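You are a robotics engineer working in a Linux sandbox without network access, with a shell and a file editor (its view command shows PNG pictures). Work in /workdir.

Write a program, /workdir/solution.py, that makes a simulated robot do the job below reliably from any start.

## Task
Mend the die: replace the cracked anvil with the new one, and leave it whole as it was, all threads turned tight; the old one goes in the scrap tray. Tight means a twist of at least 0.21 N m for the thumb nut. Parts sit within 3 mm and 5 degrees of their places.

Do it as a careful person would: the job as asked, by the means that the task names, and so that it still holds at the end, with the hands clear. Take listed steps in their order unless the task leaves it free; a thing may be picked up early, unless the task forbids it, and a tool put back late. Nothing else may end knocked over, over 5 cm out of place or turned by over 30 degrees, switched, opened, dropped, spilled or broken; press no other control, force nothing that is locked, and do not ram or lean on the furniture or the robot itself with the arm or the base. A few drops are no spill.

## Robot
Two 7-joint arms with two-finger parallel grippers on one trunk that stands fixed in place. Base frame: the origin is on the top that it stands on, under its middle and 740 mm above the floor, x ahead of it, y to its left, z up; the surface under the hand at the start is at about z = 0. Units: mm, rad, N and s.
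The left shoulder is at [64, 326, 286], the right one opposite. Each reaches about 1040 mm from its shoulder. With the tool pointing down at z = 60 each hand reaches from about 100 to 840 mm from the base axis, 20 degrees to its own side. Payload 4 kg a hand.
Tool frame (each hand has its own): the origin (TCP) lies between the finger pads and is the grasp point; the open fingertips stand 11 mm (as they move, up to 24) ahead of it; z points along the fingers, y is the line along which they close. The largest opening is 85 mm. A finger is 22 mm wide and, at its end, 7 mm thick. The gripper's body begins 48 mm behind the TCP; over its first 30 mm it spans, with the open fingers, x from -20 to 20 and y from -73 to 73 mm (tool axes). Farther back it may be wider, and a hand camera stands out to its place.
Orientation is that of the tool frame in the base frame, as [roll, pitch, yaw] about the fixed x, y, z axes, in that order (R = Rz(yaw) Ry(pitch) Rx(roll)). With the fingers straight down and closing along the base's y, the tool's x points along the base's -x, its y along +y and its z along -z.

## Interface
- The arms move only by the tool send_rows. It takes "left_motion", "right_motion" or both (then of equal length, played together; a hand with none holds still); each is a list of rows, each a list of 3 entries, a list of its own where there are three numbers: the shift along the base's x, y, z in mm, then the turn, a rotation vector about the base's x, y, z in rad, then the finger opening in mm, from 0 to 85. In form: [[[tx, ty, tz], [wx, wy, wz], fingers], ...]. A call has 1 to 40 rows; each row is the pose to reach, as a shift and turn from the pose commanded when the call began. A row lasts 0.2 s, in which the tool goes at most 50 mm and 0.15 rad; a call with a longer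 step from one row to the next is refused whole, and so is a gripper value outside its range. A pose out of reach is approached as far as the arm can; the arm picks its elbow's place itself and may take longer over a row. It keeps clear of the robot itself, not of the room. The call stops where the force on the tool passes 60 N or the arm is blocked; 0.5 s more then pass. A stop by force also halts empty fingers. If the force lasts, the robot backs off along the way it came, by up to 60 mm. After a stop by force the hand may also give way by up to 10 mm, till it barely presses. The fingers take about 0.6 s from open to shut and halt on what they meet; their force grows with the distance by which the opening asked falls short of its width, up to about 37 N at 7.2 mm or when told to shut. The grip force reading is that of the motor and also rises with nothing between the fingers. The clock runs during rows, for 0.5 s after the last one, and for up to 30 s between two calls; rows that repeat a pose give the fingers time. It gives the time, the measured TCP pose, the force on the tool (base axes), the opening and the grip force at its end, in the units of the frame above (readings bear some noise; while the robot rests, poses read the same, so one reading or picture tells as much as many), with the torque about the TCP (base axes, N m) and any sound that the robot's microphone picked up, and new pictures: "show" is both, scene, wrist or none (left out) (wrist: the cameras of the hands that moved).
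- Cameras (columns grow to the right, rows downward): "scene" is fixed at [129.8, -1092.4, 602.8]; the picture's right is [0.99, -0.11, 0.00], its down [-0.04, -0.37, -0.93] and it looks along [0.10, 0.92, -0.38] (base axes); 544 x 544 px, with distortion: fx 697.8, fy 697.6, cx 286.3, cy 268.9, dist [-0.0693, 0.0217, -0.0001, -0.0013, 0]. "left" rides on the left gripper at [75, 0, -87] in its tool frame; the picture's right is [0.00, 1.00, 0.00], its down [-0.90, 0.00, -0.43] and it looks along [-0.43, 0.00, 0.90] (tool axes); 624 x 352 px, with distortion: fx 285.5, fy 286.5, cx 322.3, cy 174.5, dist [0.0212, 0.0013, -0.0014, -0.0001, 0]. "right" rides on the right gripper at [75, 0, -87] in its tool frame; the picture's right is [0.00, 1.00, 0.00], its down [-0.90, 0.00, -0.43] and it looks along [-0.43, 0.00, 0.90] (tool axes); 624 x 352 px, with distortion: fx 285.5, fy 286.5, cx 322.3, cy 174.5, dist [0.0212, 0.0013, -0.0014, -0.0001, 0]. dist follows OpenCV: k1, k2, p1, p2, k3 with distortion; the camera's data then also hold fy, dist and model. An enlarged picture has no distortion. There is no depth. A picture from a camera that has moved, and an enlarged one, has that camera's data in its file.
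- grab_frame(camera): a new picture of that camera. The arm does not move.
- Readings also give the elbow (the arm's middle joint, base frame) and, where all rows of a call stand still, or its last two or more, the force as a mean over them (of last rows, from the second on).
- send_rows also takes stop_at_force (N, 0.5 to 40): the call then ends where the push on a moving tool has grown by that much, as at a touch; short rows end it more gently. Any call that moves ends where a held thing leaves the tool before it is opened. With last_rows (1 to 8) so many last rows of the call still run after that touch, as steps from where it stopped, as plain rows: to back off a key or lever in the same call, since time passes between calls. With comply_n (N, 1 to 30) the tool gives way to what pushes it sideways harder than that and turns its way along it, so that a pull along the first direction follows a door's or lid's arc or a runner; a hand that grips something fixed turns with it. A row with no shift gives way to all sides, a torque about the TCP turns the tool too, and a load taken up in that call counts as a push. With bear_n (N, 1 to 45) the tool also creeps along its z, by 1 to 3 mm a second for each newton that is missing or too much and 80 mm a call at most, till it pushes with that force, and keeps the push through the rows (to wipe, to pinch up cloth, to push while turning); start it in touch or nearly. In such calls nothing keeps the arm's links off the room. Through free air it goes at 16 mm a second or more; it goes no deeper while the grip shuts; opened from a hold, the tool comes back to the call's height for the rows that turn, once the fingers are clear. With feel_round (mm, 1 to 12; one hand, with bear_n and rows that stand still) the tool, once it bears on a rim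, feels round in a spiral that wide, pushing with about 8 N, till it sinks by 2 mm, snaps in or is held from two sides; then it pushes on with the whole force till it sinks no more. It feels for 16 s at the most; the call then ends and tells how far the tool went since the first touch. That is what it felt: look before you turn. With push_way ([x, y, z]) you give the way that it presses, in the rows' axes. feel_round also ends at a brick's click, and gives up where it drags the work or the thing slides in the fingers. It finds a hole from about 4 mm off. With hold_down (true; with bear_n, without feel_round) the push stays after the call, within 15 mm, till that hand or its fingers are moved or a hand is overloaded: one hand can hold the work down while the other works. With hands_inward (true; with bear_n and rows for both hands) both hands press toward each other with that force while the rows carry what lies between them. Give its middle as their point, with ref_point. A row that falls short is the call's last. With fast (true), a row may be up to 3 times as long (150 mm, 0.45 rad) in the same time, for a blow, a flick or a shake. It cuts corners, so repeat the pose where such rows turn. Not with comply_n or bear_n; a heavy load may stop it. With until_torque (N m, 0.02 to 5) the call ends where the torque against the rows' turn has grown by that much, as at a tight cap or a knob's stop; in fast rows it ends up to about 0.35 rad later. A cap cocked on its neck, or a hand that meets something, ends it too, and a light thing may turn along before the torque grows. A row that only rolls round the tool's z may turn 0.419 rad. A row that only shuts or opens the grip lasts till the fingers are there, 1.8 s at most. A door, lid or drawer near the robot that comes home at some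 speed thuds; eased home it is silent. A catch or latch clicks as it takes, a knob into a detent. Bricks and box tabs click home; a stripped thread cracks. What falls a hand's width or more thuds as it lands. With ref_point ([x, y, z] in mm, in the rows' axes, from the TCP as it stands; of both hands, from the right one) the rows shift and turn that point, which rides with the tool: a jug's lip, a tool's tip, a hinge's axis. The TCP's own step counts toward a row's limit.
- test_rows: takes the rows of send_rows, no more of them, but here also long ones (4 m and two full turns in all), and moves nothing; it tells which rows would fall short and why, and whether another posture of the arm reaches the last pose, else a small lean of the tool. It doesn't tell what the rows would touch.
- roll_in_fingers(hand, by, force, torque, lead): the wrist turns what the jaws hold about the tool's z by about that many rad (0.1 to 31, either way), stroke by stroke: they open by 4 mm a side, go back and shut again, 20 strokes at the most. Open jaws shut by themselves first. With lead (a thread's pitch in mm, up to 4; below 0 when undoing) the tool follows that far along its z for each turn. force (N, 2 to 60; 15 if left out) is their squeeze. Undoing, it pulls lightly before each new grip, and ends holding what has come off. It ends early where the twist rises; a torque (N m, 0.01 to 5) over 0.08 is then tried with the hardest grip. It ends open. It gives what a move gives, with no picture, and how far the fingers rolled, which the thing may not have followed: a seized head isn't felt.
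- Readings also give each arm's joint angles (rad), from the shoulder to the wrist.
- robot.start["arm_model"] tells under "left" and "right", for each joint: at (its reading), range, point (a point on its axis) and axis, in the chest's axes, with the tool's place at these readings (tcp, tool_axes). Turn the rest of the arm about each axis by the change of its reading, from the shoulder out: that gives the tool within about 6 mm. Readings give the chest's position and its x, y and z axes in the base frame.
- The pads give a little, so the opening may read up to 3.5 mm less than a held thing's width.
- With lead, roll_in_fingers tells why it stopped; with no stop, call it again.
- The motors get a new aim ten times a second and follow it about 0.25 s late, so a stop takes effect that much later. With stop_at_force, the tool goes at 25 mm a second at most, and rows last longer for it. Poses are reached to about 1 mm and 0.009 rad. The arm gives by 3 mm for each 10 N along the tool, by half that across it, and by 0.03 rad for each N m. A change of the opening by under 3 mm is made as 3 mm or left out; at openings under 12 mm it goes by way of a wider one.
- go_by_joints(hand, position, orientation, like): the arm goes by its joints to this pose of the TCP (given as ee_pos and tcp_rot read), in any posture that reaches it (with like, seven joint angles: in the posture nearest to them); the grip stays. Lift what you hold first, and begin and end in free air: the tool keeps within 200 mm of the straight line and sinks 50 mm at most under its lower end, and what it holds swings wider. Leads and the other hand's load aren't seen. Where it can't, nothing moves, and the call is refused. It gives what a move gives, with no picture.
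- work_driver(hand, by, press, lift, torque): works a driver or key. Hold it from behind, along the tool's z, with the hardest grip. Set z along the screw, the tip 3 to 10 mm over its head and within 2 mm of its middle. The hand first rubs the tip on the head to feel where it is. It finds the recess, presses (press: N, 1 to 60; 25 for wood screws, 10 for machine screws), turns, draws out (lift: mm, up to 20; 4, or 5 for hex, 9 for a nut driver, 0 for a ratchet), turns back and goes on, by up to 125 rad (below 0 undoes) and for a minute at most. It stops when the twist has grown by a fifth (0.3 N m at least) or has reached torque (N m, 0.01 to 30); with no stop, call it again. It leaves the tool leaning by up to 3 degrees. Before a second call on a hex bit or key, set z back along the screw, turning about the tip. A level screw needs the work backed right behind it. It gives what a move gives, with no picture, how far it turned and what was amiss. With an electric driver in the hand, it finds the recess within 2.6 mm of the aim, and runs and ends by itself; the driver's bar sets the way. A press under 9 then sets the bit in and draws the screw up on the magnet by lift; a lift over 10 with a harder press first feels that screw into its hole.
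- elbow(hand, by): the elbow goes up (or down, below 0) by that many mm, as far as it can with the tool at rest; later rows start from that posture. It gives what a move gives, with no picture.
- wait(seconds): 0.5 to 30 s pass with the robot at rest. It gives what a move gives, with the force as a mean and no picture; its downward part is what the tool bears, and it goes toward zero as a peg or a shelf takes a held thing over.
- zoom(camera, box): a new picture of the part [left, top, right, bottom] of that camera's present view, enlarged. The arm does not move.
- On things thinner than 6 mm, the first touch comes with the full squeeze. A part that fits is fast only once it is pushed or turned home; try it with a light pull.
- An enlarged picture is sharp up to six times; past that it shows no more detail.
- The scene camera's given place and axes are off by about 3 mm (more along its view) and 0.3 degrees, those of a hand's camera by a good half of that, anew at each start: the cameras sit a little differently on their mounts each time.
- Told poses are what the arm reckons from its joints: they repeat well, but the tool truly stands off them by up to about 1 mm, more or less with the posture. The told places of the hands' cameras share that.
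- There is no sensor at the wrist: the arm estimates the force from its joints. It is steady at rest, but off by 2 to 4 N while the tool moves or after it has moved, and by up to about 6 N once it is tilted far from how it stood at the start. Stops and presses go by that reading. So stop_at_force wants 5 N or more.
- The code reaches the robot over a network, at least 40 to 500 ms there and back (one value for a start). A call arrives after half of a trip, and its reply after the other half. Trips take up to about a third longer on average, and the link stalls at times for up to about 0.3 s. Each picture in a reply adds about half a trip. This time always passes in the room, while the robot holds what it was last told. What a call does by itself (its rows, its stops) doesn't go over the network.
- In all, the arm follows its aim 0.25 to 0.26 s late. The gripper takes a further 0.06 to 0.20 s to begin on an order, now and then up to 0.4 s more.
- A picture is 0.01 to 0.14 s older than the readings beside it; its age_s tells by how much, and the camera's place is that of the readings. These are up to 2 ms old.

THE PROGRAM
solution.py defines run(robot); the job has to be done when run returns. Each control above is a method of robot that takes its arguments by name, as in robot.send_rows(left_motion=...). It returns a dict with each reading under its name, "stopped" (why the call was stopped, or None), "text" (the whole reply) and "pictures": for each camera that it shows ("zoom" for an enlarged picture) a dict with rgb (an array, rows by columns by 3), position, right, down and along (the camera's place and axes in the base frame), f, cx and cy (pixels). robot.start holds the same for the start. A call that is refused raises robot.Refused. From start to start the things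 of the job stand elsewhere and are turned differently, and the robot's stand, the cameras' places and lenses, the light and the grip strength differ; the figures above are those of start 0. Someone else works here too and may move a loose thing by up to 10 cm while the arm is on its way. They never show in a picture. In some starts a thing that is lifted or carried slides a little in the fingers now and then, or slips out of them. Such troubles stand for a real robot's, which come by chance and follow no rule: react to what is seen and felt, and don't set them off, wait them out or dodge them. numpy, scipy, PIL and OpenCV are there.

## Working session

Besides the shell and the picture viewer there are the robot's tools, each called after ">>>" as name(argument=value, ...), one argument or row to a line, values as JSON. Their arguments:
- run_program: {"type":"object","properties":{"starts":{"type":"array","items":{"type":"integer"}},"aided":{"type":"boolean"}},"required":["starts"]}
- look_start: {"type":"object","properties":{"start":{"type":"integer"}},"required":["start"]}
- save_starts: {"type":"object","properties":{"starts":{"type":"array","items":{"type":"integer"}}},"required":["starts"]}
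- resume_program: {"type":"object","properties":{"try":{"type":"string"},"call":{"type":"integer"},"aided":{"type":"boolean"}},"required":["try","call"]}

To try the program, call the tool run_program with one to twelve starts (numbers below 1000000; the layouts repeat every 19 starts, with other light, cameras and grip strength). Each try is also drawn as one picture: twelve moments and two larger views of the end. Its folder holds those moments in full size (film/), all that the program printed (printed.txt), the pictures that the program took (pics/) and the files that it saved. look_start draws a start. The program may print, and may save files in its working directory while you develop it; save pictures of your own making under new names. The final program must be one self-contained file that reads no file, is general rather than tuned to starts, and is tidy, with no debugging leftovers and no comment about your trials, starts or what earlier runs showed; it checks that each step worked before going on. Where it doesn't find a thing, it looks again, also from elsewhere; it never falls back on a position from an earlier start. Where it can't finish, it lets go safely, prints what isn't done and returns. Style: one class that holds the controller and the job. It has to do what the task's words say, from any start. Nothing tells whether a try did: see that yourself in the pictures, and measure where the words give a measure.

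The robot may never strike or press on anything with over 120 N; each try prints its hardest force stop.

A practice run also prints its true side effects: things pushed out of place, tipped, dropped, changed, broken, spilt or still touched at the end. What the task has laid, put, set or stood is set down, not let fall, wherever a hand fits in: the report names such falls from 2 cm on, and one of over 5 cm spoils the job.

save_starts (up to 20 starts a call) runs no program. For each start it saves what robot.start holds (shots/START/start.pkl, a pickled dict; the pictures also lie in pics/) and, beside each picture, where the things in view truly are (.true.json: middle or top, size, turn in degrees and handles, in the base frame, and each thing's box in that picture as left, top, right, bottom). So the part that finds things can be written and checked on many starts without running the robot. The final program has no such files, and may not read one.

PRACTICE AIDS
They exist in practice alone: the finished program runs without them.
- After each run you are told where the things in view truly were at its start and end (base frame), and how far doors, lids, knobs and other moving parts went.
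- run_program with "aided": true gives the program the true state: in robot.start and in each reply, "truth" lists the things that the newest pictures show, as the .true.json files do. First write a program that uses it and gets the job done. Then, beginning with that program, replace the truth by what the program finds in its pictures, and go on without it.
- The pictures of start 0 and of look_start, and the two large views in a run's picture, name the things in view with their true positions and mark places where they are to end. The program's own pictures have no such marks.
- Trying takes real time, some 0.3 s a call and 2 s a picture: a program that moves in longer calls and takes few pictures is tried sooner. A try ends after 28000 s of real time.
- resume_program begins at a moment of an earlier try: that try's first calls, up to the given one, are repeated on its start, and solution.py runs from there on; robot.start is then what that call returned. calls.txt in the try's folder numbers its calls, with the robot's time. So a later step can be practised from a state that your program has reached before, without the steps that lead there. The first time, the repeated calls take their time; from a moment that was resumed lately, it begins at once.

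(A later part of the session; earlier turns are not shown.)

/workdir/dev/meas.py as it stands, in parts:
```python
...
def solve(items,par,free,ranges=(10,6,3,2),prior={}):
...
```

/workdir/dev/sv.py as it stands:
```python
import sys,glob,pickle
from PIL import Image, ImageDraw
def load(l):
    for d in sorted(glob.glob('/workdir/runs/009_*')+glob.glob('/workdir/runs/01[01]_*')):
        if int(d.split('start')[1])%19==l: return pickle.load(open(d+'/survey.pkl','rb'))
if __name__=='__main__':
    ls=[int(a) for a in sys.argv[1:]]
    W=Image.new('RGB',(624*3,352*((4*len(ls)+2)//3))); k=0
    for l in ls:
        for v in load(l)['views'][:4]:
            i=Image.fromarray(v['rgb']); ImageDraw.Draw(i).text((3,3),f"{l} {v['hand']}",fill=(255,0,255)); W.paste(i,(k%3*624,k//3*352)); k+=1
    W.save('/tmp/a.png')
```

View /tmp/b.png

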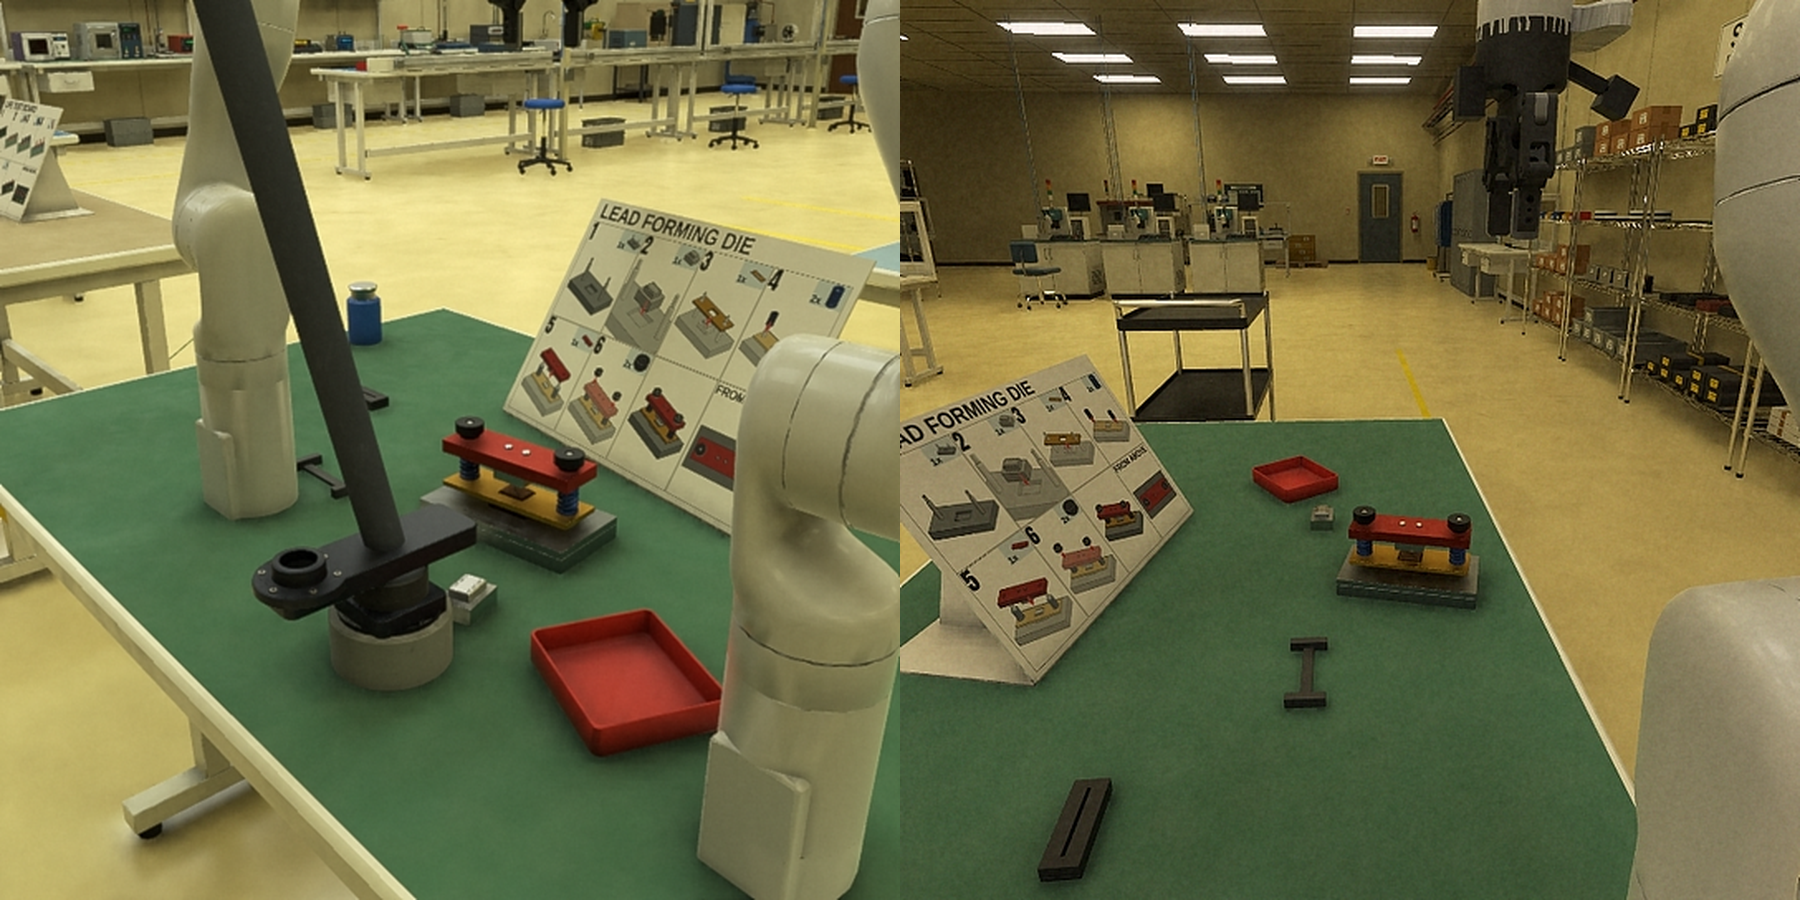

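```bash
mkdir -p /workdir/src; cd /workdir/src; cat > a_geom.py <<'E'
"""Mend the lead-forming die: swap the cracked anvil for the new one and rebuild the die.

Lengths are in mm, angles in rad, forces in N.  A pose is a 4 x 4 matrix in the base frame;
a part's own frame lies in the middle of its underside, with x along its long side.
"""
import itertools
from functools import lru_cache
from types import SimpleNamespace

import cv2
import numpy as np
from scipy.optimize import least_squares
from scipy.spatial import ConvexHull
from scipy.spatial.transform import Rotation

PI = np.pi
UP = np.array([0.0, 0.0, 1.0])


# ---------------------------------------------------------------- poses

def wrap(angle):
    return (angle + PI) % (2 * PI) - PI


def pose_at(x=0.0, y=0.0, z=0.0, yaw=0.0, pitch=0.0, roll=0.0):
    pose = np.eye(4)
    pose[:3, :3] = Rotation.from_euler("xyz", [roll, pitch, yaw]).as_matrix()
    pose[:3, 3] = x, y, z
    return pose


def yaw_of(pose):
    return np.arctan2(-pose[0, 1], pose[1, 1]) if pose[2, 2] > 0 else np.arctan2(pose[1, 0], pose[0, 0])


def pitch_of(pose):
    return -np.arcsin(np.clip(pose[2, 0], -1, 1))


def tilt_of(pose):
    return np.arccos(np.clip(pose[2, 2], -1, 1))


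def shifted(pose, offset):
    pose = pose.copy()
    pose[:3, 3] += offset
    return pose


def nudged(pose, step, axes=np.eye(3)):
    """The pose shifted by step[:3] and turned about its own origin by step[3:], in these axes."""
    pose = shifted(pose, axes @ step[:3])
    pose[:3, :3] = Rotation.from_rotvec(axes @ step[3:]).as_matrix() @ pose[:3, :3]
    return pose


def apply(pose, points):
    return np.asarray(points, float) @ pose[:3, :3].T + pose[:3, 3]


def apart(a, b):
    """Level distance between two poses."""
    return float(np.linalg.norm(a[:2, 3] - b[:2, 3]))


# ---------------------------------------------------------------- shapes

def rect(half_x, half_y, x=0.0, y=0.0):
    return np.array([[1, 1], [-1, 1], [-1, -1], [1, -1]]) * [half_x, half_y] + [x, y]


def ring(radius, x=0.0, y=0.0, corners=32):
    angles = np.arange(corners) * 2 * PI / corners
    return np.c_[x + radius * np.cos(angles), y + radius * np.sin(angles)]


def level(outline, z):
    return np.c_[outline, np.full(len(outline), z)]


def prism(outline, bottom, top):
    return np.r_[level(outline, bottom), level(outline, top)]


def skin(corners, step):
    """Points about a step apart all over the convex hull of the corners."""
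    points = []
    for a, b, c in corners[ConvexHull(corners).simplices]:
        n = int(max(np.linalg.norm(b - a), np.linalg.norm(c - a), np.linalg.norm(c - b)) / step) + 1
        i, j = np.tril_indices(n + 1)
        points.append(a + np.outer(i - j, b - a) / n + np.outer(j, c - a) / n)
    points = np.concatenate(points)
    return points[np.unique(np.round(points * 2 / step), axis=0, return_index=True)[1]]


def trace(rim):
    """Points along a closed rim, and the rim's direction at each."""
    points, ways = [], []
    for a, b in zip(rim, np.roll(rim, -1, axis=0)):
        length = np.linalg.norm(b - a)
        n = int(length ** 0.65) if len(rim) == 4 else 1
        points.append(a + np.outer((np.arange(n) + 0.5) / n, b - a))
        ways.append(np.tile((b - a) / length, (n, 1)))
    return np.concatenate(points), np.concatenate(ways)


def shape(solids, rims=(), colour=None, **facts):
    """A rigid thing as convex solids, with the sharp rims that show on it from above."""
    points, ways = map(np.concatenate, zip(*map(trace, rims))) if rims else (None, None)
    corners = np.concatenate(solids)
    return SimpleNamespace(
        solids=solids, planes=[ConvexHull(solid).equations for solid in solids], colour=colour,
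        cloud=np.concatenate([skin(solid, 4.0) for solid in solids]), corners=corners,
        middle=(corners.min(0) + corners.max(0)) / 2, height=corners[:, 2].max(),
        rim_points=points, rim_ways=ways, **facts)


PILLARS = (-62.0, 62.0)
STUD_TOP = 101.0
POCKET_RIM = 24.0
THREAD_PITCH = 1.25
THREAD_LENGTH = 7.5

SHOE = shape(
    [prism(rect(90, 48), 0, POCKET_RIM)]
    + [prism(ring(6, x, corners=12), POCKET_RIM, 80) for x in PILLARS]
    + [prism(ring(4, x, corners=12), 80, STUD_TOP) for x in PILLARS],
    [level(rect(90, 48), POCKET_RIM), level(rect(23.65, 17.65), POCKET_RIM)]
    + [level(ring(3, x, corners=16), STUD_TOP) for x in PILLARS], "steel")
ANVIL_PARTS = ([prism(rect(23, 17), 0, 18), prism(rect(14.5, 10.5), 18, 27)],
               [level(rect(23, 17), 18), level(rect(13.8, 9.8), 27)])
NEW_ANVIL = shape(*ANVIL_PARTS, "steel", width=34, tips=10.0, round=False)
OLD_ANVIL = shape(*ANVIL_PARTS, "brown", width=34, tips=10.0, round=False)
STRIPPER = shape(
    [prism(rect(78, 25), 0, 6)],
    [level(rect(78, 25), 6), level(rect(16.2, 12.2), 6)] + [level(ring(6.7, x), 6) for x in PILLARS],
    "yellow", width=50, tips=0.7, round=False)
SPRING = shape(
    [prism(ring(11, corners=16), 0, 32)], [level(ring(10.7), 32), level(ring(7), 32)],
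    "blue", width=22, tips=12.0, round=True)
PUNCH = shape(
    [prism(rect(78, 25), 16, 30), prism(rect(15, 11), 0, 16)],
    [level(rect(78, 25), 30)] + [level(ring(6.7, x), 30) for x in PILLARS],
    "red", width=50, tips=13.0, round=False)
NUT = shape(
    [prism(ring(15, corners=16), 5, 16), prism(ring(9, corners=16), 0, 5)],
    [level(ring(14.7), 16), level(ring(4.3), 16)], "black", width=29.5, tips=2.5, round=True)
TRAY_FLOOR = 4.0
TRAY = shape(
    [prism(rect(62, 52), 0, TRAY_FLOOR)]
    + [prism(rect(1.5, 53, x=x), 0, 28) for x in (-63.5, 63.5)]
    + [prism(rect(63, 1.5, y=y), 0, 28) for y in (-53.5, 53.5)], colour="red")
LEAFLET = shape(
    [np.r_[level(rect(210, 2, y=-95), 0), level(rect(210, 2, y=39), 265)],
     prism(rect(210, 96), 0, 3),
     np.r_[level(rect(130, 95), 0), level(rect(130, 2, y=10), 205)]], colour="paper")

SHOULDERS = {"left": np.array([60.0, 330.0, 286.0]), "right": np.array([60.0, -330.0, 286.0])}
SIDES = {"left": -1, "right": 1}
UPPER_ARM, FOREARM, WRIST_TO_TCP = 420.8, 314.4, 309.5
ROBOT_BODY = shape(
    [prism(ring(44, corners=12), 0, 105), prism(rect(90, 28, x=-25), 95, 130),
     np.r_[level(ring(18, corners=8), 120), level(ring(18, x=-150, corners=8), 620)]]
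    + [prism(ring(50, *at[:2], corners=12), 0, 340) for at in SHOULDERS.values()])


def fingertips(gap):
    """How far the fingertips stand ahead of the TCP at this opening."""
    return np.sqrt(57.15 ** 2 - (gap / 2 - 6.2) ** 2) - 33.15


@lru_cache(maxsize=None)
def hand_shape(gap):
    """The fingers (first four solids), the gripper's body and what rides on it, in the tool frame."""
    tip, pad = fingertips(gap), gap / 2
    solids = []
    for side in (-1, 1):
        def slab(half_x, inner, outer, z):
            return level(rect(half_x, (outer - inner) / 2, y=side * (outer + inner) / 2), z)
        solids += [np.r_[slab(11, pad, pad + 7, tip), slab(11, pad, pad + 12, tip - 38)],
                   np.r_[slab(14, pad + 2, pad + 14, tip - 30), slab(19, pad + 1, pad + 28, tip - 46),
                         slab(20, 8, max(pad + 31, 62), -78)]]
    solids += [prism(rect(20, 40), -78, -48), prism(ring(46, corners=12), -WRIST_TO_TCP - 45, -78),
               prism(rect(28, 22, x=64), -108, -72), prism(rect(12, 25, x=-50), -112, -68),
               prism(rect(30, 48, x=55), -175, -135)]
    return SimpleNamespace(solids=solids, cloud=np.concatenate([skin(solid, 10.0) for solid in solids]))
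E
cat > b_vision.py <<'E'


# ---------------------------------------------------------------- pictures

def project(view, points):
    seen = (points - view.camera[:3, 3]) @ view.camera[:3, :3]
    return view.centre + view.f * seen[..., :2] / np.maximum(seen[..., 2:], 1.0)


def unproject(view, pixel, z):
    ray = view.camera[:3, :3] @ np.r_[(np.asarray(pixel) - view.centre) / view.f, 1.0]
    return view.camera[:3, 3] + ray * (z - view.camera[2, 3]) / min(ray[2], -1e-3)


def sample(image, pixels, outside=0):
    """The image's values at the pixels nearest to these places."""
    col, row = np.moveaxis(np.rint(pixels).astype(int), -1, 0)
    height, width = image.shape[:2]
    values = image[row.clip(0, height - 1), col.clip(0, width - 1)]
    values[(col < 0) | (col >= width) | (row < 0) | (row >= height)] = outside
    return values


def silhouette(view, solids, pose, grow=0):
    mask = np.zeros(view.rgb.shape[:2], np.uint8)
    for solid in solids:
        pixels = project(view, apply(pose, solid)).clip(-20000, 20000)
        cv2.fillConvexPoly(mask, cv2.convexHull(np.int32(pixels * 8)), 1, shift=3)
    if grow:
        mask = cv2.dilate(mask, cv2.getStructuringElement(cv2.MORPH_ELLIPSE, (2 * grow + 1,) * 2))
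    return mask > 0


def colour_masks(rgb):
    """Sorts the pixels by hue, and the greys by their brightness against the green bench."""
    red, green, blue = np.moveaxis(cv2.GaussianBlur(rgb.astype(np.float32), (0, 0), 0.8) + 2, -1, 0)
    bench = (red < 0.87 * green) & (blue < 0.9 * green)
    shade = np.maximum(red, green) / (np.median(green[bench]) if bench.any() else 100.0)
    grey = ~bench & (red < 1.3 * green) & (blue < 1.12 * green)
    return {"bench": bench, "paper": ~bench,
            "red": (red > 2.3 * green) & (shade > 0.7),
            "yellow": (red > 1.15 * green) & (red < 1.9 * green) & (blue < 0.4 * green) & (shade > 0.9),
            "brown": (red > 1.3 * green) & (red < 2.4 * green) & (shade < 1.4),
            "blue": (blue > 1.12 * green) & (blue > 1.3 * red),
            "black": grey & (shade < 0.72), "steel": grey & (shade >= 0.72)}


def blocked(points, eye, thing):
    """Which points the thing hides from the eye."""
    inverse = np.linalg.inv(thing.pose)
    start, end = apply(inverse, points), apply(inverse, eye)
    hidden = np.zeros(len(points), bool)
    for planes in thing.shape.planes:
        near = start @ planes[:, :3].T + planes[:, 3] + 0.05
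        far = planes[:, :3] @ end + planes[:, 3] + 0.05
        cross = near / np.where(near == far, 1e-9, near - far)
        enter = np.where(near > 0, np.where(far > 0, 2.0, cross), 0.0).max(1)
        leave = np.where(far > 0, cross, 1.0).min(1)
        hidden |= enter < leave
    return hidden


def edge_offsets(view, pixels, normals, reach):
    """Along each normal, the offset of the likeliest edge within reach, and whether there is one."""
    steps = np.arange(-reach - 2, reach + 2.01, 0.5)
    along = normals[:, ::-1] * [-1, 1]
    image = view.rgb.astype(np.float32)
    profile = np.mean([
        cv2.remap(image, np.float32((pixels + k * along)[:, None] + steps[:, None] * normals[:, None]),
                  None, cv2.INTER_LINEAR, borderMode=cv2.BORDER_REPLICATE) for k in (-1.5, 0, 1.5)], axis=0)
    slope = np.linalg.norm(profile[:, 4:] - profile[:, :-4], axis=2) / 2
    steps = steps[3:-3]
    before, here, after = slope[:, :-2], slope[:, 1:-1], slope[:, 2:]
    merit = np.sqrt(here) * np.exp(-(steps / reach) ** 2) * (here >= before) * (here >= after)
    best = np.arange(len(pixels)), merit.argmax(1)
    curve = np.minimum(before[best] - 2 * here[best] + after[best], -1e-6)
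    offsets = steps[best[1]] + (0.25 * (before[best] - after[best]) / curve).clip(-0.25, 0.25)
    return offsets, (merit[best] > 0) & (here[best] > 3.0)


def climb(score, start, steps, rounds=4):
    """Pattern search for the highest score, halving the steps each round."""
    best, value = np.array(start, float), score(start)
    for size in 0.5 ** np.arange(rounds):
        for _ in range(25):
            trials = [best + sign * size * step for step in np.diag(steps) for sign in (-1, 1)]
            values = [score(trial) for trial in trials]
            if max(values) <= value:
                break
            best, value = trials[int(np.argmax(values))], max(values)
    return value, best
E
cd ../dev; cat > ov.py <<'E'
import sys,pickle,time
exec(open('/workdir/src/a_geom.py').read()+open('/workdir/src/b_vision.py').read())
from sv import load
def mk(p):
    c=np.eye(4); c[:3,:3]=np.c_[p['right'],p['down'],p['along']]; c[:3,3]=p['position']
    return SimpleNamespace(rgb=p['rgb'],camera=c,f=p['f'],centre=np.array([p['cx'],p['cy']]))
def outl(im,m,col):
    cs,_=cv2.findContours(m.astype(np.uint8),cv2.RETR_LIST,cv2.CHAIN_APPROX_NONE); cv2.drawContours(im,cs,-1,col,1)
def sheet(ims,cols,out='/tmp/a.png'):
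    ims=list(ims)
    while len(ims)%cols: ims.append(ims[0]*0)
    cv2.imwrite(out,np.vstack([np.hstack(ims[k:k+cols]) for k in range(0,len(ims),cols)])[...,::-1])
if __name__=='__main__':
    ims=[]
    for l,k in((0,0),(0,1),(0,2),(13,0),(13,1),(3,3),(1,0),(1,3)):
        d=load(l); p=d['views'][k]; v=mk(p); T={t['name']:t for t in d['truth'] if 'centre' in t}; im=v.rgb.copy()
        tool=pose_at(*p['pos'],p['rot'][2],p['rot'][1],p['rot'][0])
        outl(im,silhouette(v,hand_shape(85).solids[:4],tool),(255,0,255))
        for s in ROBOT_BODY.solids: outl(im,silhouette(v,[s],np.eye(4)),(0,255,255))
        for n,s in(('die leaflet',LEAFLET),('scrap tray',TRAY)):
            if n in T:
                for so in s.solids: outl(im,silhouette(v,[so],pose_at(*T[n]['centre'][:2],0,np.radians(T[n]['yaw']))),(0,0,255))
        ims.append(im)
    for n in('heldnew','heldspring1','tablepunch','tablenut1'):
        d=pickle.load(open(f'/workdir/runs/008_start1/{n}.pkl','rb')); v=mk(d['pics'][0]); tool=np.eye(4); tool[:3,:3]=d['R']; tool[:3,3]=d['pos']; im=v.rgb.copy()
        outl(im,silhouette(v,hand_shape(round(d['gap'])).solids[:4],tool),(255,0,255)); ims.append(im)
    sheet(ims,3)
    print(len(hand_shape(50).cloud),len(LEAFLET.cloud),len(SHOE.cloud),len(SHOE.rim_points),len(NEW_ANVIL.rim_points))
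E
time python ov.py
```

```text
Traceback (most recent call last):
  File "/workdir/dev/ov.py", line 27, in <module>
    sheet(ims,3)
    ~~~~~^^^^^^^
  File "/workdir/dev/ov.py", line 12, in sheet
    cv2.imwrite(out,np.vstack([np.hstack(ims[k:k+cols]) for k in range(0,len(ims),cols)])[...,::-1])
                               ~~~~~~~~~^^^^^^^^^^^^^^^
ValueError: all the input array dimensions except for the concatenation axis must match exactly, but along dimension 0, the array at index 0 has size 350 and the array at index 2 has size 352

real	0m1.421s
user	0m1.143s
sys	0m0.187s
```

View /tmp/a.png

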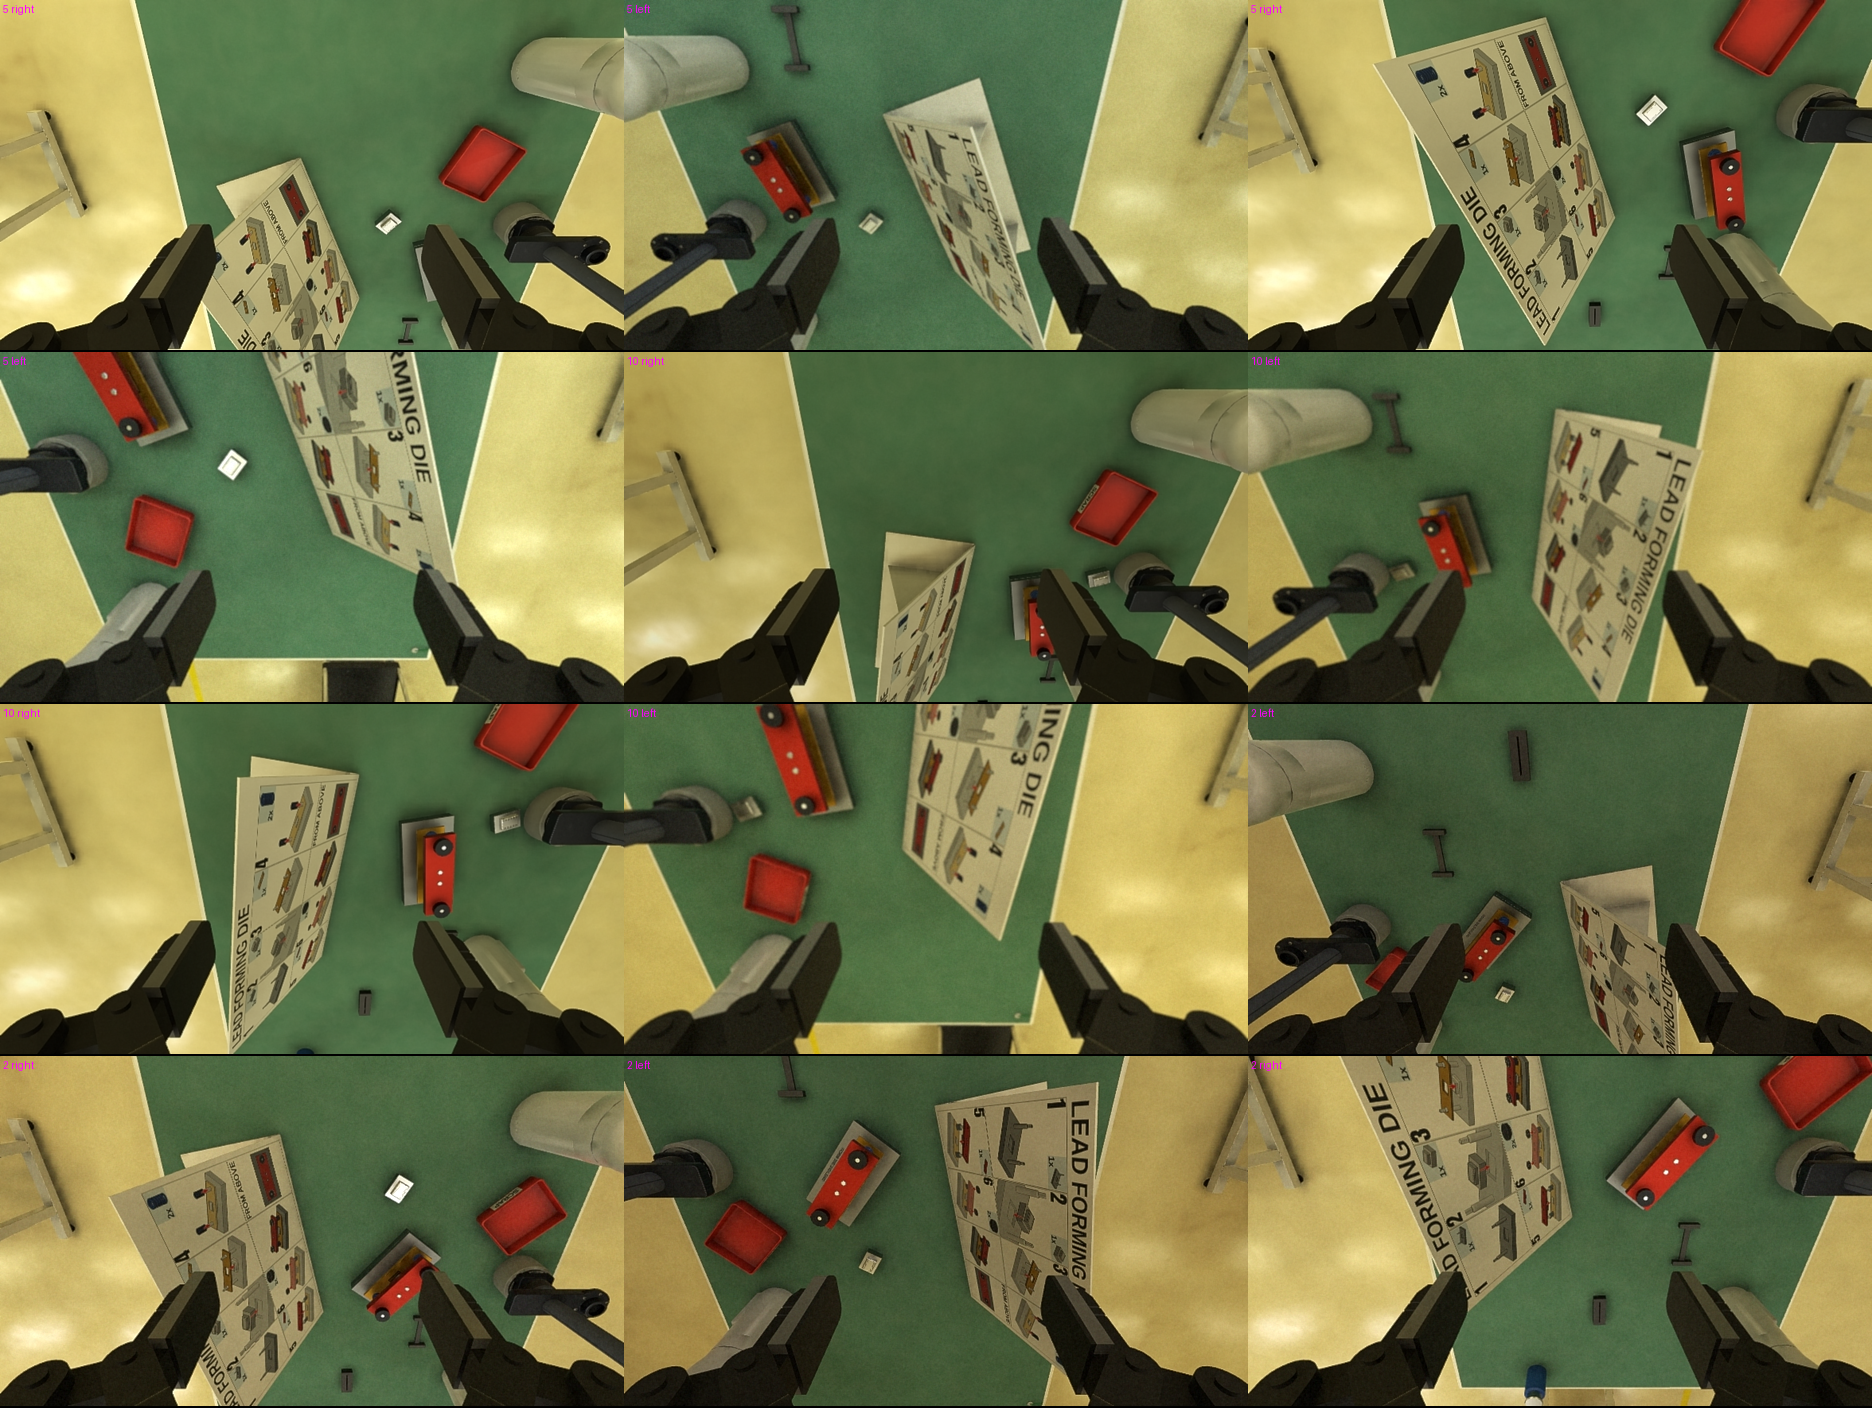

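```bash
cd /workdir/dev; sed -i 's/    ims=list(ims)$/    ims=[cv2.copyMakeBorder(i[:352,:624],0,max(0,352-i.shape[0]),0,max(0,624-i.shape[1]),0) for i in ims]/' ov.py; time python ov.py
```

```text
4479 83036 7910 172 70
real	0m1.118s
user	0m1.139s
sys	0m0.085s
```

View /tmp/a.png

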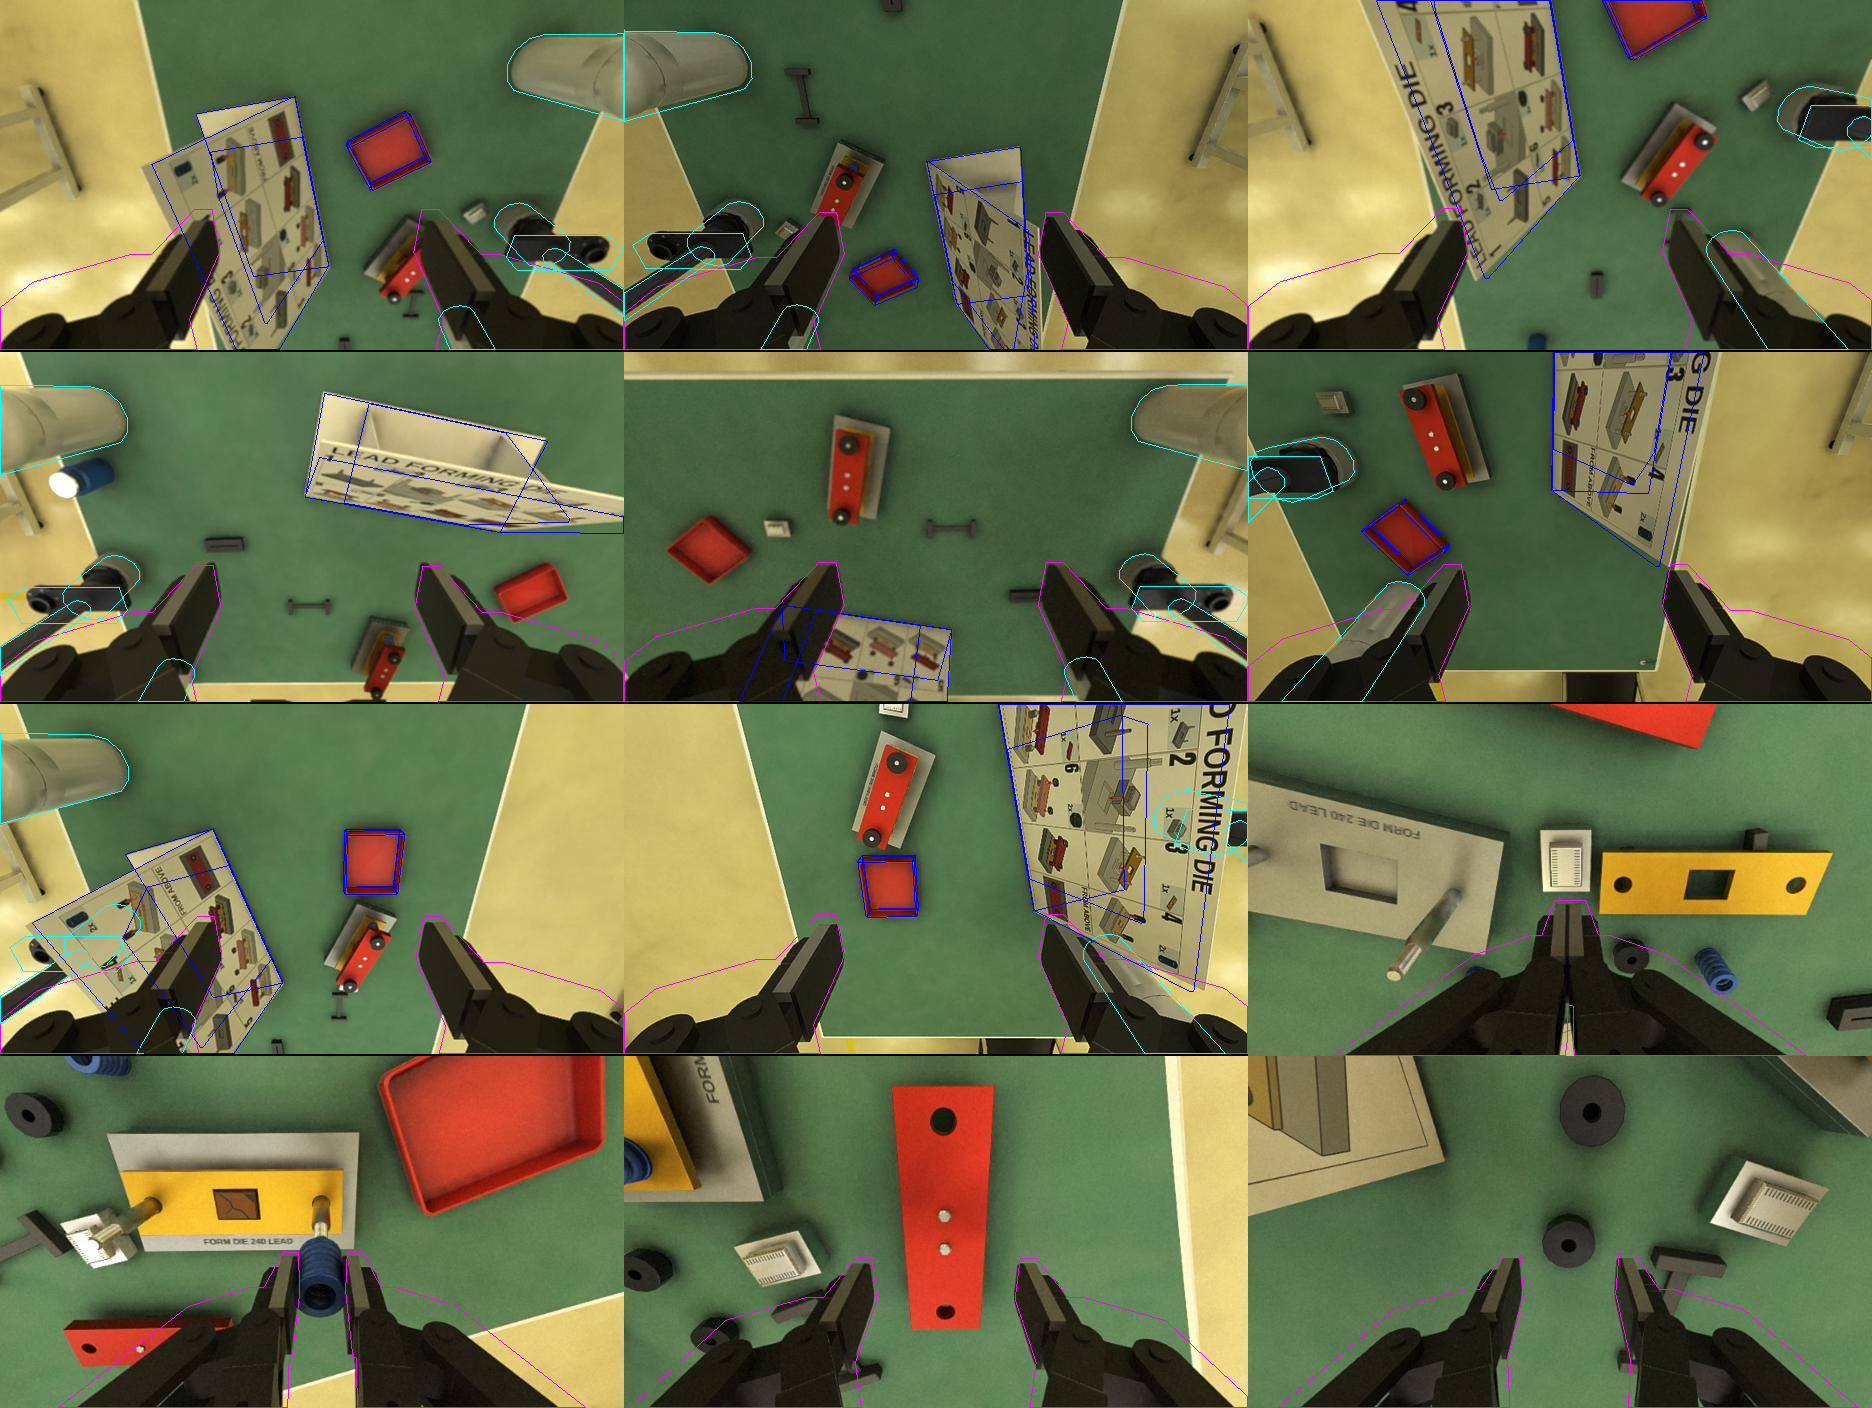

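```bash
cd /workdir/src; python - <<'E'
s=open('a_geom.py').read()
s=s.replace("level(rect(210, 2, y=39), 265)","level(rect(210, 2, y=46), 265)")
s=s.replace("""np.r_[slab(14, pad + 2, pad + 14, tip - 30), slab(19, pad + 1, pad + 28, tip - 46),""","""np.r_[slab(13, pad + 2, pad + 14, tip - 36), slab(19, pad + 1, pad + 27, tip - 53),""")
s=s.replace("from scipy.optimize import least_squares\n","")
open('a_geom.py','w').write(s)
E
cat > b_vision.py <<'E'


# ---------------------------------------------------------------- pictures

def project(view, points, camera=None):
    camera = view.camera if camera is None else camera
    seen = (points - camera[:3, 3]) @ camera[:3, :3]
    return view.centre + view.f * seen[..., :2] / np.maximum(seen[..., 2:], 1.0)


def unproject(view, pixel, z):
    ray = view.camera[:3, :3] @ np.r_[(np.asarray(pixel) - view.centre) / view.f, 1.0]
    return view.camera[:3, 3] + ray * (z - view.camera[2, 3]) / min(ray[2], -1e-3)


def pixels_per_mm(view, point):
    return view.f / max((point - view.camera[:3, 3]) @ view.camera[:3, 2], 30.0)


def sample(image, places, outside=0):
    """The image's values nearest to these (column, row) places."""
    col, row = np.moveaxis(np.rint(places).astype(int), -1, 0)
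    height, width = image.shape[:2]
    values = image[row.clip(0, height - 1), col.clip(0, width - 1)]
    values[(col < 0) | (col >= width) | (row < 0) | (row >= height)] = outside
    return values


def grown(mask, by):
    disc = cv2.getStructuringElement(cv2.MORPH_ELLIPSE, (2 * int(by) + 1,) * 2)
    return cv2.dilate(mask.astype(np.uint8), disc) > 0


def opened(mask):
    return cv2.morphologyEx(mask.astype(np.uint8), cv2.MORPH_OPEN, np.ones((3, 3), np.uint8)) > 0


def silhouette(view, solids, pose):
    mask = np.zeros(view.rgb.shape[:2], np.uint8)
    for solid in solids:
        pixels = project(view, apply(pose, solid)).clip(-20000, 20000)
        cv2.fillConvexPoly(mask, cv2.convexHull(np.int32(pixels * 8)), 1, shift=3)
    return mask.view(bool)


def colour_masks(rgb):
    """Sorts the pixels by hue, and the greys by their brightness against the green bench."""
    red, green, blue = np.moveaxis(cv2.GaussianBlur(rgb.astype(np.float32), (0, 0), 0.8) + 2, -1, 0)
    bench = (red < 0.87 * green) & (blue < 0.9 * green)
    shade = np.maximum(red, green) / (np.median(green[bench]) if bench.any() else 100.0)
    grey = ~bench & (red < 1.3 * green) & (blue < 1.12 * green)
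    over_bench = np.zeros(bench.shape, np.uint8)
    if opened(bench).any():
        cv2.fillConvexPoly(over_bench, cv2.convexHull(cv2.findNonZero(opened(bench).view(np.uint8))), 1)
    return {"bench": bench, "floor": over_bench == 0, "paper": ~bench,
            "red": (red > 2.3 * green) & (shade > 0.6),
            "yellow": (red > 1.15 * green) & (red < 1.9 * green) & (blue < 0.4 * green) & (shade > 0.8),
            "brown": (red > 1.25 * green) & (red < 2.4 * green) & (shade < 1.4),
            "blue": (blue > 1.12 * green) & (blue > 1.3 * red),
            "black": grey & (shade < 0.72), "steel": grey & (shade >= 0.72)}


def climb(score, start, steps, rounds=4):
    """Pattern search for the highest score, halving the steps each round."""
    best, value = np.array(start, float), score(start)
    for size in 0.5 ** np.arange(rounds):
        for _ in range(25):
            trials = [best + sign * size * step for step in np.diag(steps) if step.any() for sign in (-1, 1)]
            values = [score(trial) for trial in trials]
            if max(values) <= value:
                break
            best, value = trials[int(np.argmax(values))], max(values)
    return best


def match_silhouette(views, hidden, form, attitude):
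    """Where the shape, resting in this attitude, covers blobs of its colour: (fit, pose) pairs."""
    size = np.ptp(form.corners, axis=0).max()
    height = apply(attitude, form.middle)[2]
    wanted = [view.colours[form.colour] & ~mask for view, mask in zip(views, hidden)]

    def placed(at):
        return pose_at(at[0], at[1], 0, at[2]) @ attitude

    def gain(at):
        total = 0
        for view, want, mask in zip(views, wanted, hidden):
            inside = silhouette(view, form.solids, placed(at))
            total += 2 * np.count_nonzero(inside & want) - np.count_nonzero(inside & ~mask)
        return total

    def fit(pose):
        hits, misses, shown = 0, 1, 0.0
        for view, want, mask in zip(views, wanted, hidden):
            inside = silhouette(view, form.solids, pose)
            around = grown(inside, min(25, 2 + 0.2 * np.sqrt(inside.sum())))
            hits += np.count_nonzero(inside & want)
            misses += np.count_nonzero(around & ~mask & (inside ^ want))
            whole = cv2.contourArea(cv2.convexHull(np.float32(project(view, apply(pose, form.corners)))))
            shown = max(shown, np.count_nonzero(inside & ~mask) / max(whole, 1.0))
        return hits / (hits + misses) * min(1.0, shown / 0.4)

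    found = []
    for view, want in zip(views, wanted):
        _, _, stats, middles = cv2.connectedComponentsWithStats(opened(want).view(np.uint8))
        for area, middle in zip(stats[1:, cv2.CC_STAT_AREA], middles[1:]):
            x, y, _ = unproject(view, middle, height)
            starts = [(x, y, yaw) for yaw in np.arange(12) * PI / 6]
            expected = max(silhouette(view, form.solids, placed(start)).sum() for start in starts[:4:3])
            known = any(np.hypot(*(pose[:2, 3] - (x, y))) < size / 5 for _, pose in found)
            if 0.15 * expected < area < 3 * expected and not known:
                pose = placed(climb(gain, max(starts, key=gain), [size / 8, size / 8, 0.2], rounds=5))
                found.append((fit(pose), pose))
    return found


def blocked(points, eye, thing):
    """Which points the thing hides from the eye."""
    inverse = np.linalg.inv(thing.pose)
    start, end = apply(inverse, points), apply(inverse, eye)
    hidden = np.zeros(len(points), bool)
    for planes in thing.shape.planes:
        near = start @ planes[:, :3].T + planes[:, 3] + 0.05
        far = planes[:, :3] @ end + planes[:, 3] + 0.05
        cross = near / np.where(near == far, 1e-9, near - far)
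        enter = np.where(near > 0, np.where(far > 0, 2.0, cross), 0.0).max(1)
        leave = np.where(far > 0, cross, 1.0).min(1)
        hidden |= enter < leave
    return hidden


def edge_offsets(view, pixels, normals, reach):
    """Along each normal, the offset of the likeliest edge within reach, and whether there is one."""
    steps = np.arange(-reach - 2, reach + 2.01, 0.5)
    along = normals[:, ::-1] * [-1, 1]
    profile = np.mean([
        cv2.remap(view.fine, np.float32((pixels + k * along)[:, None] + steps[:, None] * normals[:, None]),
                  None, cv2.INTER_LINEAR, borderMode=cv2.BORDER_REPLICATE) for k in (-1.5, 0, 1.5)], axis=0)
    slope = np.linalg.norm(profile[:, 4:] - profile[:, :-4], axis=2) / 2
    steps = steps[3:-3]
    before, here, after = slope[:, :-2], slope[:, 1:-1], slope[:, 2:]
    peak = (here >= before) & (here >= after) & (here > 3.0)
    merit = np.sqrt(here) * np.exp(-(steps / reach) ** 2) * peak
    best = np.arange(len(pixels)), merit.argmax(1)
    curve = np.minimum(before[best] - 2 * here[best] + after[best], -1e-6)
    return steps[best[1]] + (0.25 * (before[best] - after[best]) / curve).clip(-0.25, 0.25), peak[best]


def match_edges(views, rims, frame, spread, start):
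    """Fits a rigid body's rims to the edges in the views.

    rims holds, for each view, the points and directions that show in it.  The twelve unknowns are
    the body's shift and turn in the given frame, then the camera's in its own axes; spread gives
    the likely size of each, or 0 to fix it.  Returns them and the share of points on an edge.
    """
    def image(view, points, state):
        motion = nudged(frame, state[:6], frame[:3, :3]) @ np.linalg.inv(frame)
        return project(view, apply(motion, points), nudged(view.camera, state[6:], view.camera[:3, :3]))

    state, free = np.array(start, float), np.flatnonzero(spread)
    prior = 1 / np.asarray(spread, float)[free] ** 2
    widest = max(4.0, 3.0 * pixels_per_mm(views[0], frame[:3, 3]))
    for reach in np.geomspace(widest, 2.5, 5):
        slopes, offsets = [], []
        for view, (points, ways) in zip(views, rims):
            pixels = image(view, points, state)
            normals = (image(view, points + 0.1 * ways, state) - pixels)[:, ::-1] * [-1, 1]
            normals /= np.linalg.norm(normals, axis=1, keepdims=True)
            offset, found = edge_offsets(view, pixels, normals, reach)
            moves = [image(view, points, state + 1e-4 * np.eye(12)[k]) - pixels for k in free]
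            slopes.append((np.array(moves) * normals).sum(2).T[found] / 1e-4)
            offsets.append(offset[found])
        slopes, offsets = np.concatenate(slopes), np.concatenate(offsets)
        change = np.zeros(len(free))
        for _ in range(8):
            weights = 0.5 / (1 + ((offsets - slopes @ change) / (reach / 4)) ** 2)
            change = np.linalg.solve((slopes.T * weights) @ slopes + np.diag(prior),
                                     (slopes.T * weights) @ offsets - prior * state[free])
        state[free] += change
    return state, np.sum(np.abs(offsets - slopes @ change) < 1.0) / sum(len(points) for points, _ in rims)
E
cd ../dev; cat > t1.py <<'E'
from ov import *
def mk2(p):
    v=mk(p); v.colours=colour_masks(v.rgb); v.fine=v.rgb.astype(np.float32)
    tool=pose_at(*p['pos'],p['rot'][2],p['rot'][1],p['rot'][0]); v.hand=grown(silhouette(v,hand_shape(85).solids[:4],tool),5); return v
if __name__=='__main__':
  for l in range(19):
    d=load(l); T={t['name']:t for t in d['truth'] if 'centre' in t}; V=[mk2(p) for p in d['views'][:4]]
    known=[(ROBOT_BODY,np.eye(4))]; out=[]; t0=time.time()
    def hid(): return [v.hand|grown(np.any([silhouette(v,s.solids,p) for s,p in known],0),3) for v in V]
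    for name,form,att in(('die shoe',PUNCH,pose_at(z=56)),('scrap tray',TRAY,np.eye(4)),('die leaflet',LEAFLET,np.eye(4)),('anvil',NEW_ANVIL,np.eye(4))):
        h=hid()
        if form is LEAFLET: h=[a|v.colours['floor'] for a,v in zip(h,V)]
        f=sorted(match_silhouette(V,h,form,att),key=lambda a:-a[0])
        if not f: out.append(name+' NONE'); continue
        q,p=f[0]; known.append((form,p))
        if form is PUNCH: known.append((SHOE,shifted(p,-56*UP)))
        others=[a for a,b in f[1:] if apart(b,p)>25]
        if name in T:
            e=p[:2,3]-T[name]['centre'][:2]; m=1 if form is LEAFLET else 2; ey=np.degrees(wrap(m*(yaw_of(p)-np.radians(T[name]['yaw'])))/m)
            out.append(f"{name[-5:]} {q:.2f}/{max(others+[0]):.2f} e{np.hypot(*e):.0f},{ey:.0f}")
        else: out.append(f"{name[-5:]} {q:.2f}/{max(others+[0]):.2f} @{p[0,3]:.0f},{p[1,3]:.0f}")
    print(l,' | '.join(out),f"{time.time()-t0:.1f}s")
E
python t1.py
```

```text
0  shoe 0.70/0.52 e4,1 |  tray 0.89/0.00 e4,0 | aflet 0.96/0.00 e2,-1 | anvil 0.92/0.71 e438,64 0.7s
1  shoe 0.67/0.52 e2,0 |  tray 0.90/0.00 e2,0 | aflet 0.98/0.71 e0,-0 | anvil 0.99/0.96 e830,-82 1.0s
2  shoe 0.71/0.57 e6,-2 |  tray 0.89/0.00 @39,-152 | aflet 0.97/0.00 e1,-0 | anvil 0.94/0.81 e690,41 0.7s
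3  shoe 0.68/0.58 e4,0 |  tray 0.90/0.00 e4,-0 | aflet 0.97/0.00 e3,1 | anvil 0.95/0.65 e350,-78 0.5s
4  shoe 0.61/0.57 e5,-2 |  tray 0.90/0.00 @155,-119 | aflet 0.96/0.00 e5,0 | anvil 0.73/0.63 e5,9 0.6s
5  shoe 0.68/0.57 e11,-0 |  tray 0.90/0.00 e5,4 | aflet 0.94/0.61 e4,1 | anvil 0.98/0.77 e610,71 0.7s
6  shoe 0.69/0.52 e2,-0 |  tray 0.90/0.00 e5,0 | aflet 0.94/0.00 e4,0 | anvil 0.97/0.80 e764,51 0.9s
7  shoe 0.69/0.50 e4,0 |  tray 0.89/0.00 e3,1 | aflet 0.98/0.70 e2,1 | anvil 0.90/0.86 e871,73 0.8s
8  shoe 0.72/0.51 e5,0 |  tray 0.89/0.00 e5,-0 | aflet 0.97/0.70 e3,0 | anvil 1.00/0.97 e676,24 0.9s
9  shoe 0.69/0.53 e2,-1 |  tray 0.91/0.00 e3,0 | aflet 0.97/0.00 e3,1 | anvil 0.96/0.81 e484,-4 0.8s
10  shoe 0.69/0.58 e2,1 |  tray 0.87/0.00 e1,1 | aflet 0.95/0.00 e7,0 | anvil 0.92/0.58 e411,-89 0.4s
11  shoe 0.71/0.57 e0,0 |  tray 0.75/0.00 e8,84 | aflet 0.95/0.00 e4,0 | anvil 0.94/0.82 e696,-28 0.8s
12  shoe 0.67/0.51 e4,-0 |  tray 0.89/0.00 e2,0 | aflet 0.98/0.90 e3,0 | anvil 0.93/0.85 e965,-75 0.8s
13  shoe 0.63/0.53 e3,-2 |  tray 0.87/0.00 @949,-57 | aflet 0.96/0.58 e4,0 | anvil 0.94/0.93 e991,-88 0.7s
14  shoe 0.69/0.51 e2,-1 |  tray 0.88/0.00 e2,1 | aflet 0.96/0.79 e1,0 | anvil 0.80/0.78 e831,-11 0.7s
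15  shoe 0.69/0.48 e3,2 |  tray 0.89/0.00 e4,-2 | aflet 0.95/0.70 e7,0 | anvil 0.95/0.82 e721,48 0.7s
16  shoe 0.72/0.57 e8,-0 |  tray 0.91/0.00 @917,-161 | aflet 0.95/0.00 e1,0 | anvil 0.93/0.86 e1082,0 1.0s
17  shoe 0.70/0.56 e4,0 |  tray 0.86/0.00 @861,-135 | aflet 0.97/0.52 e5,-1 | anvil 0.94/0.87 e1082,-34 0.7s
18  shoe 0.70/0.52 e3,-1 |  tray 0.92/0.00 e5,-0 | aflet 0.97/0.00 e2,0 | anvil 1.00/0.96 e829,-36 0.9s
```

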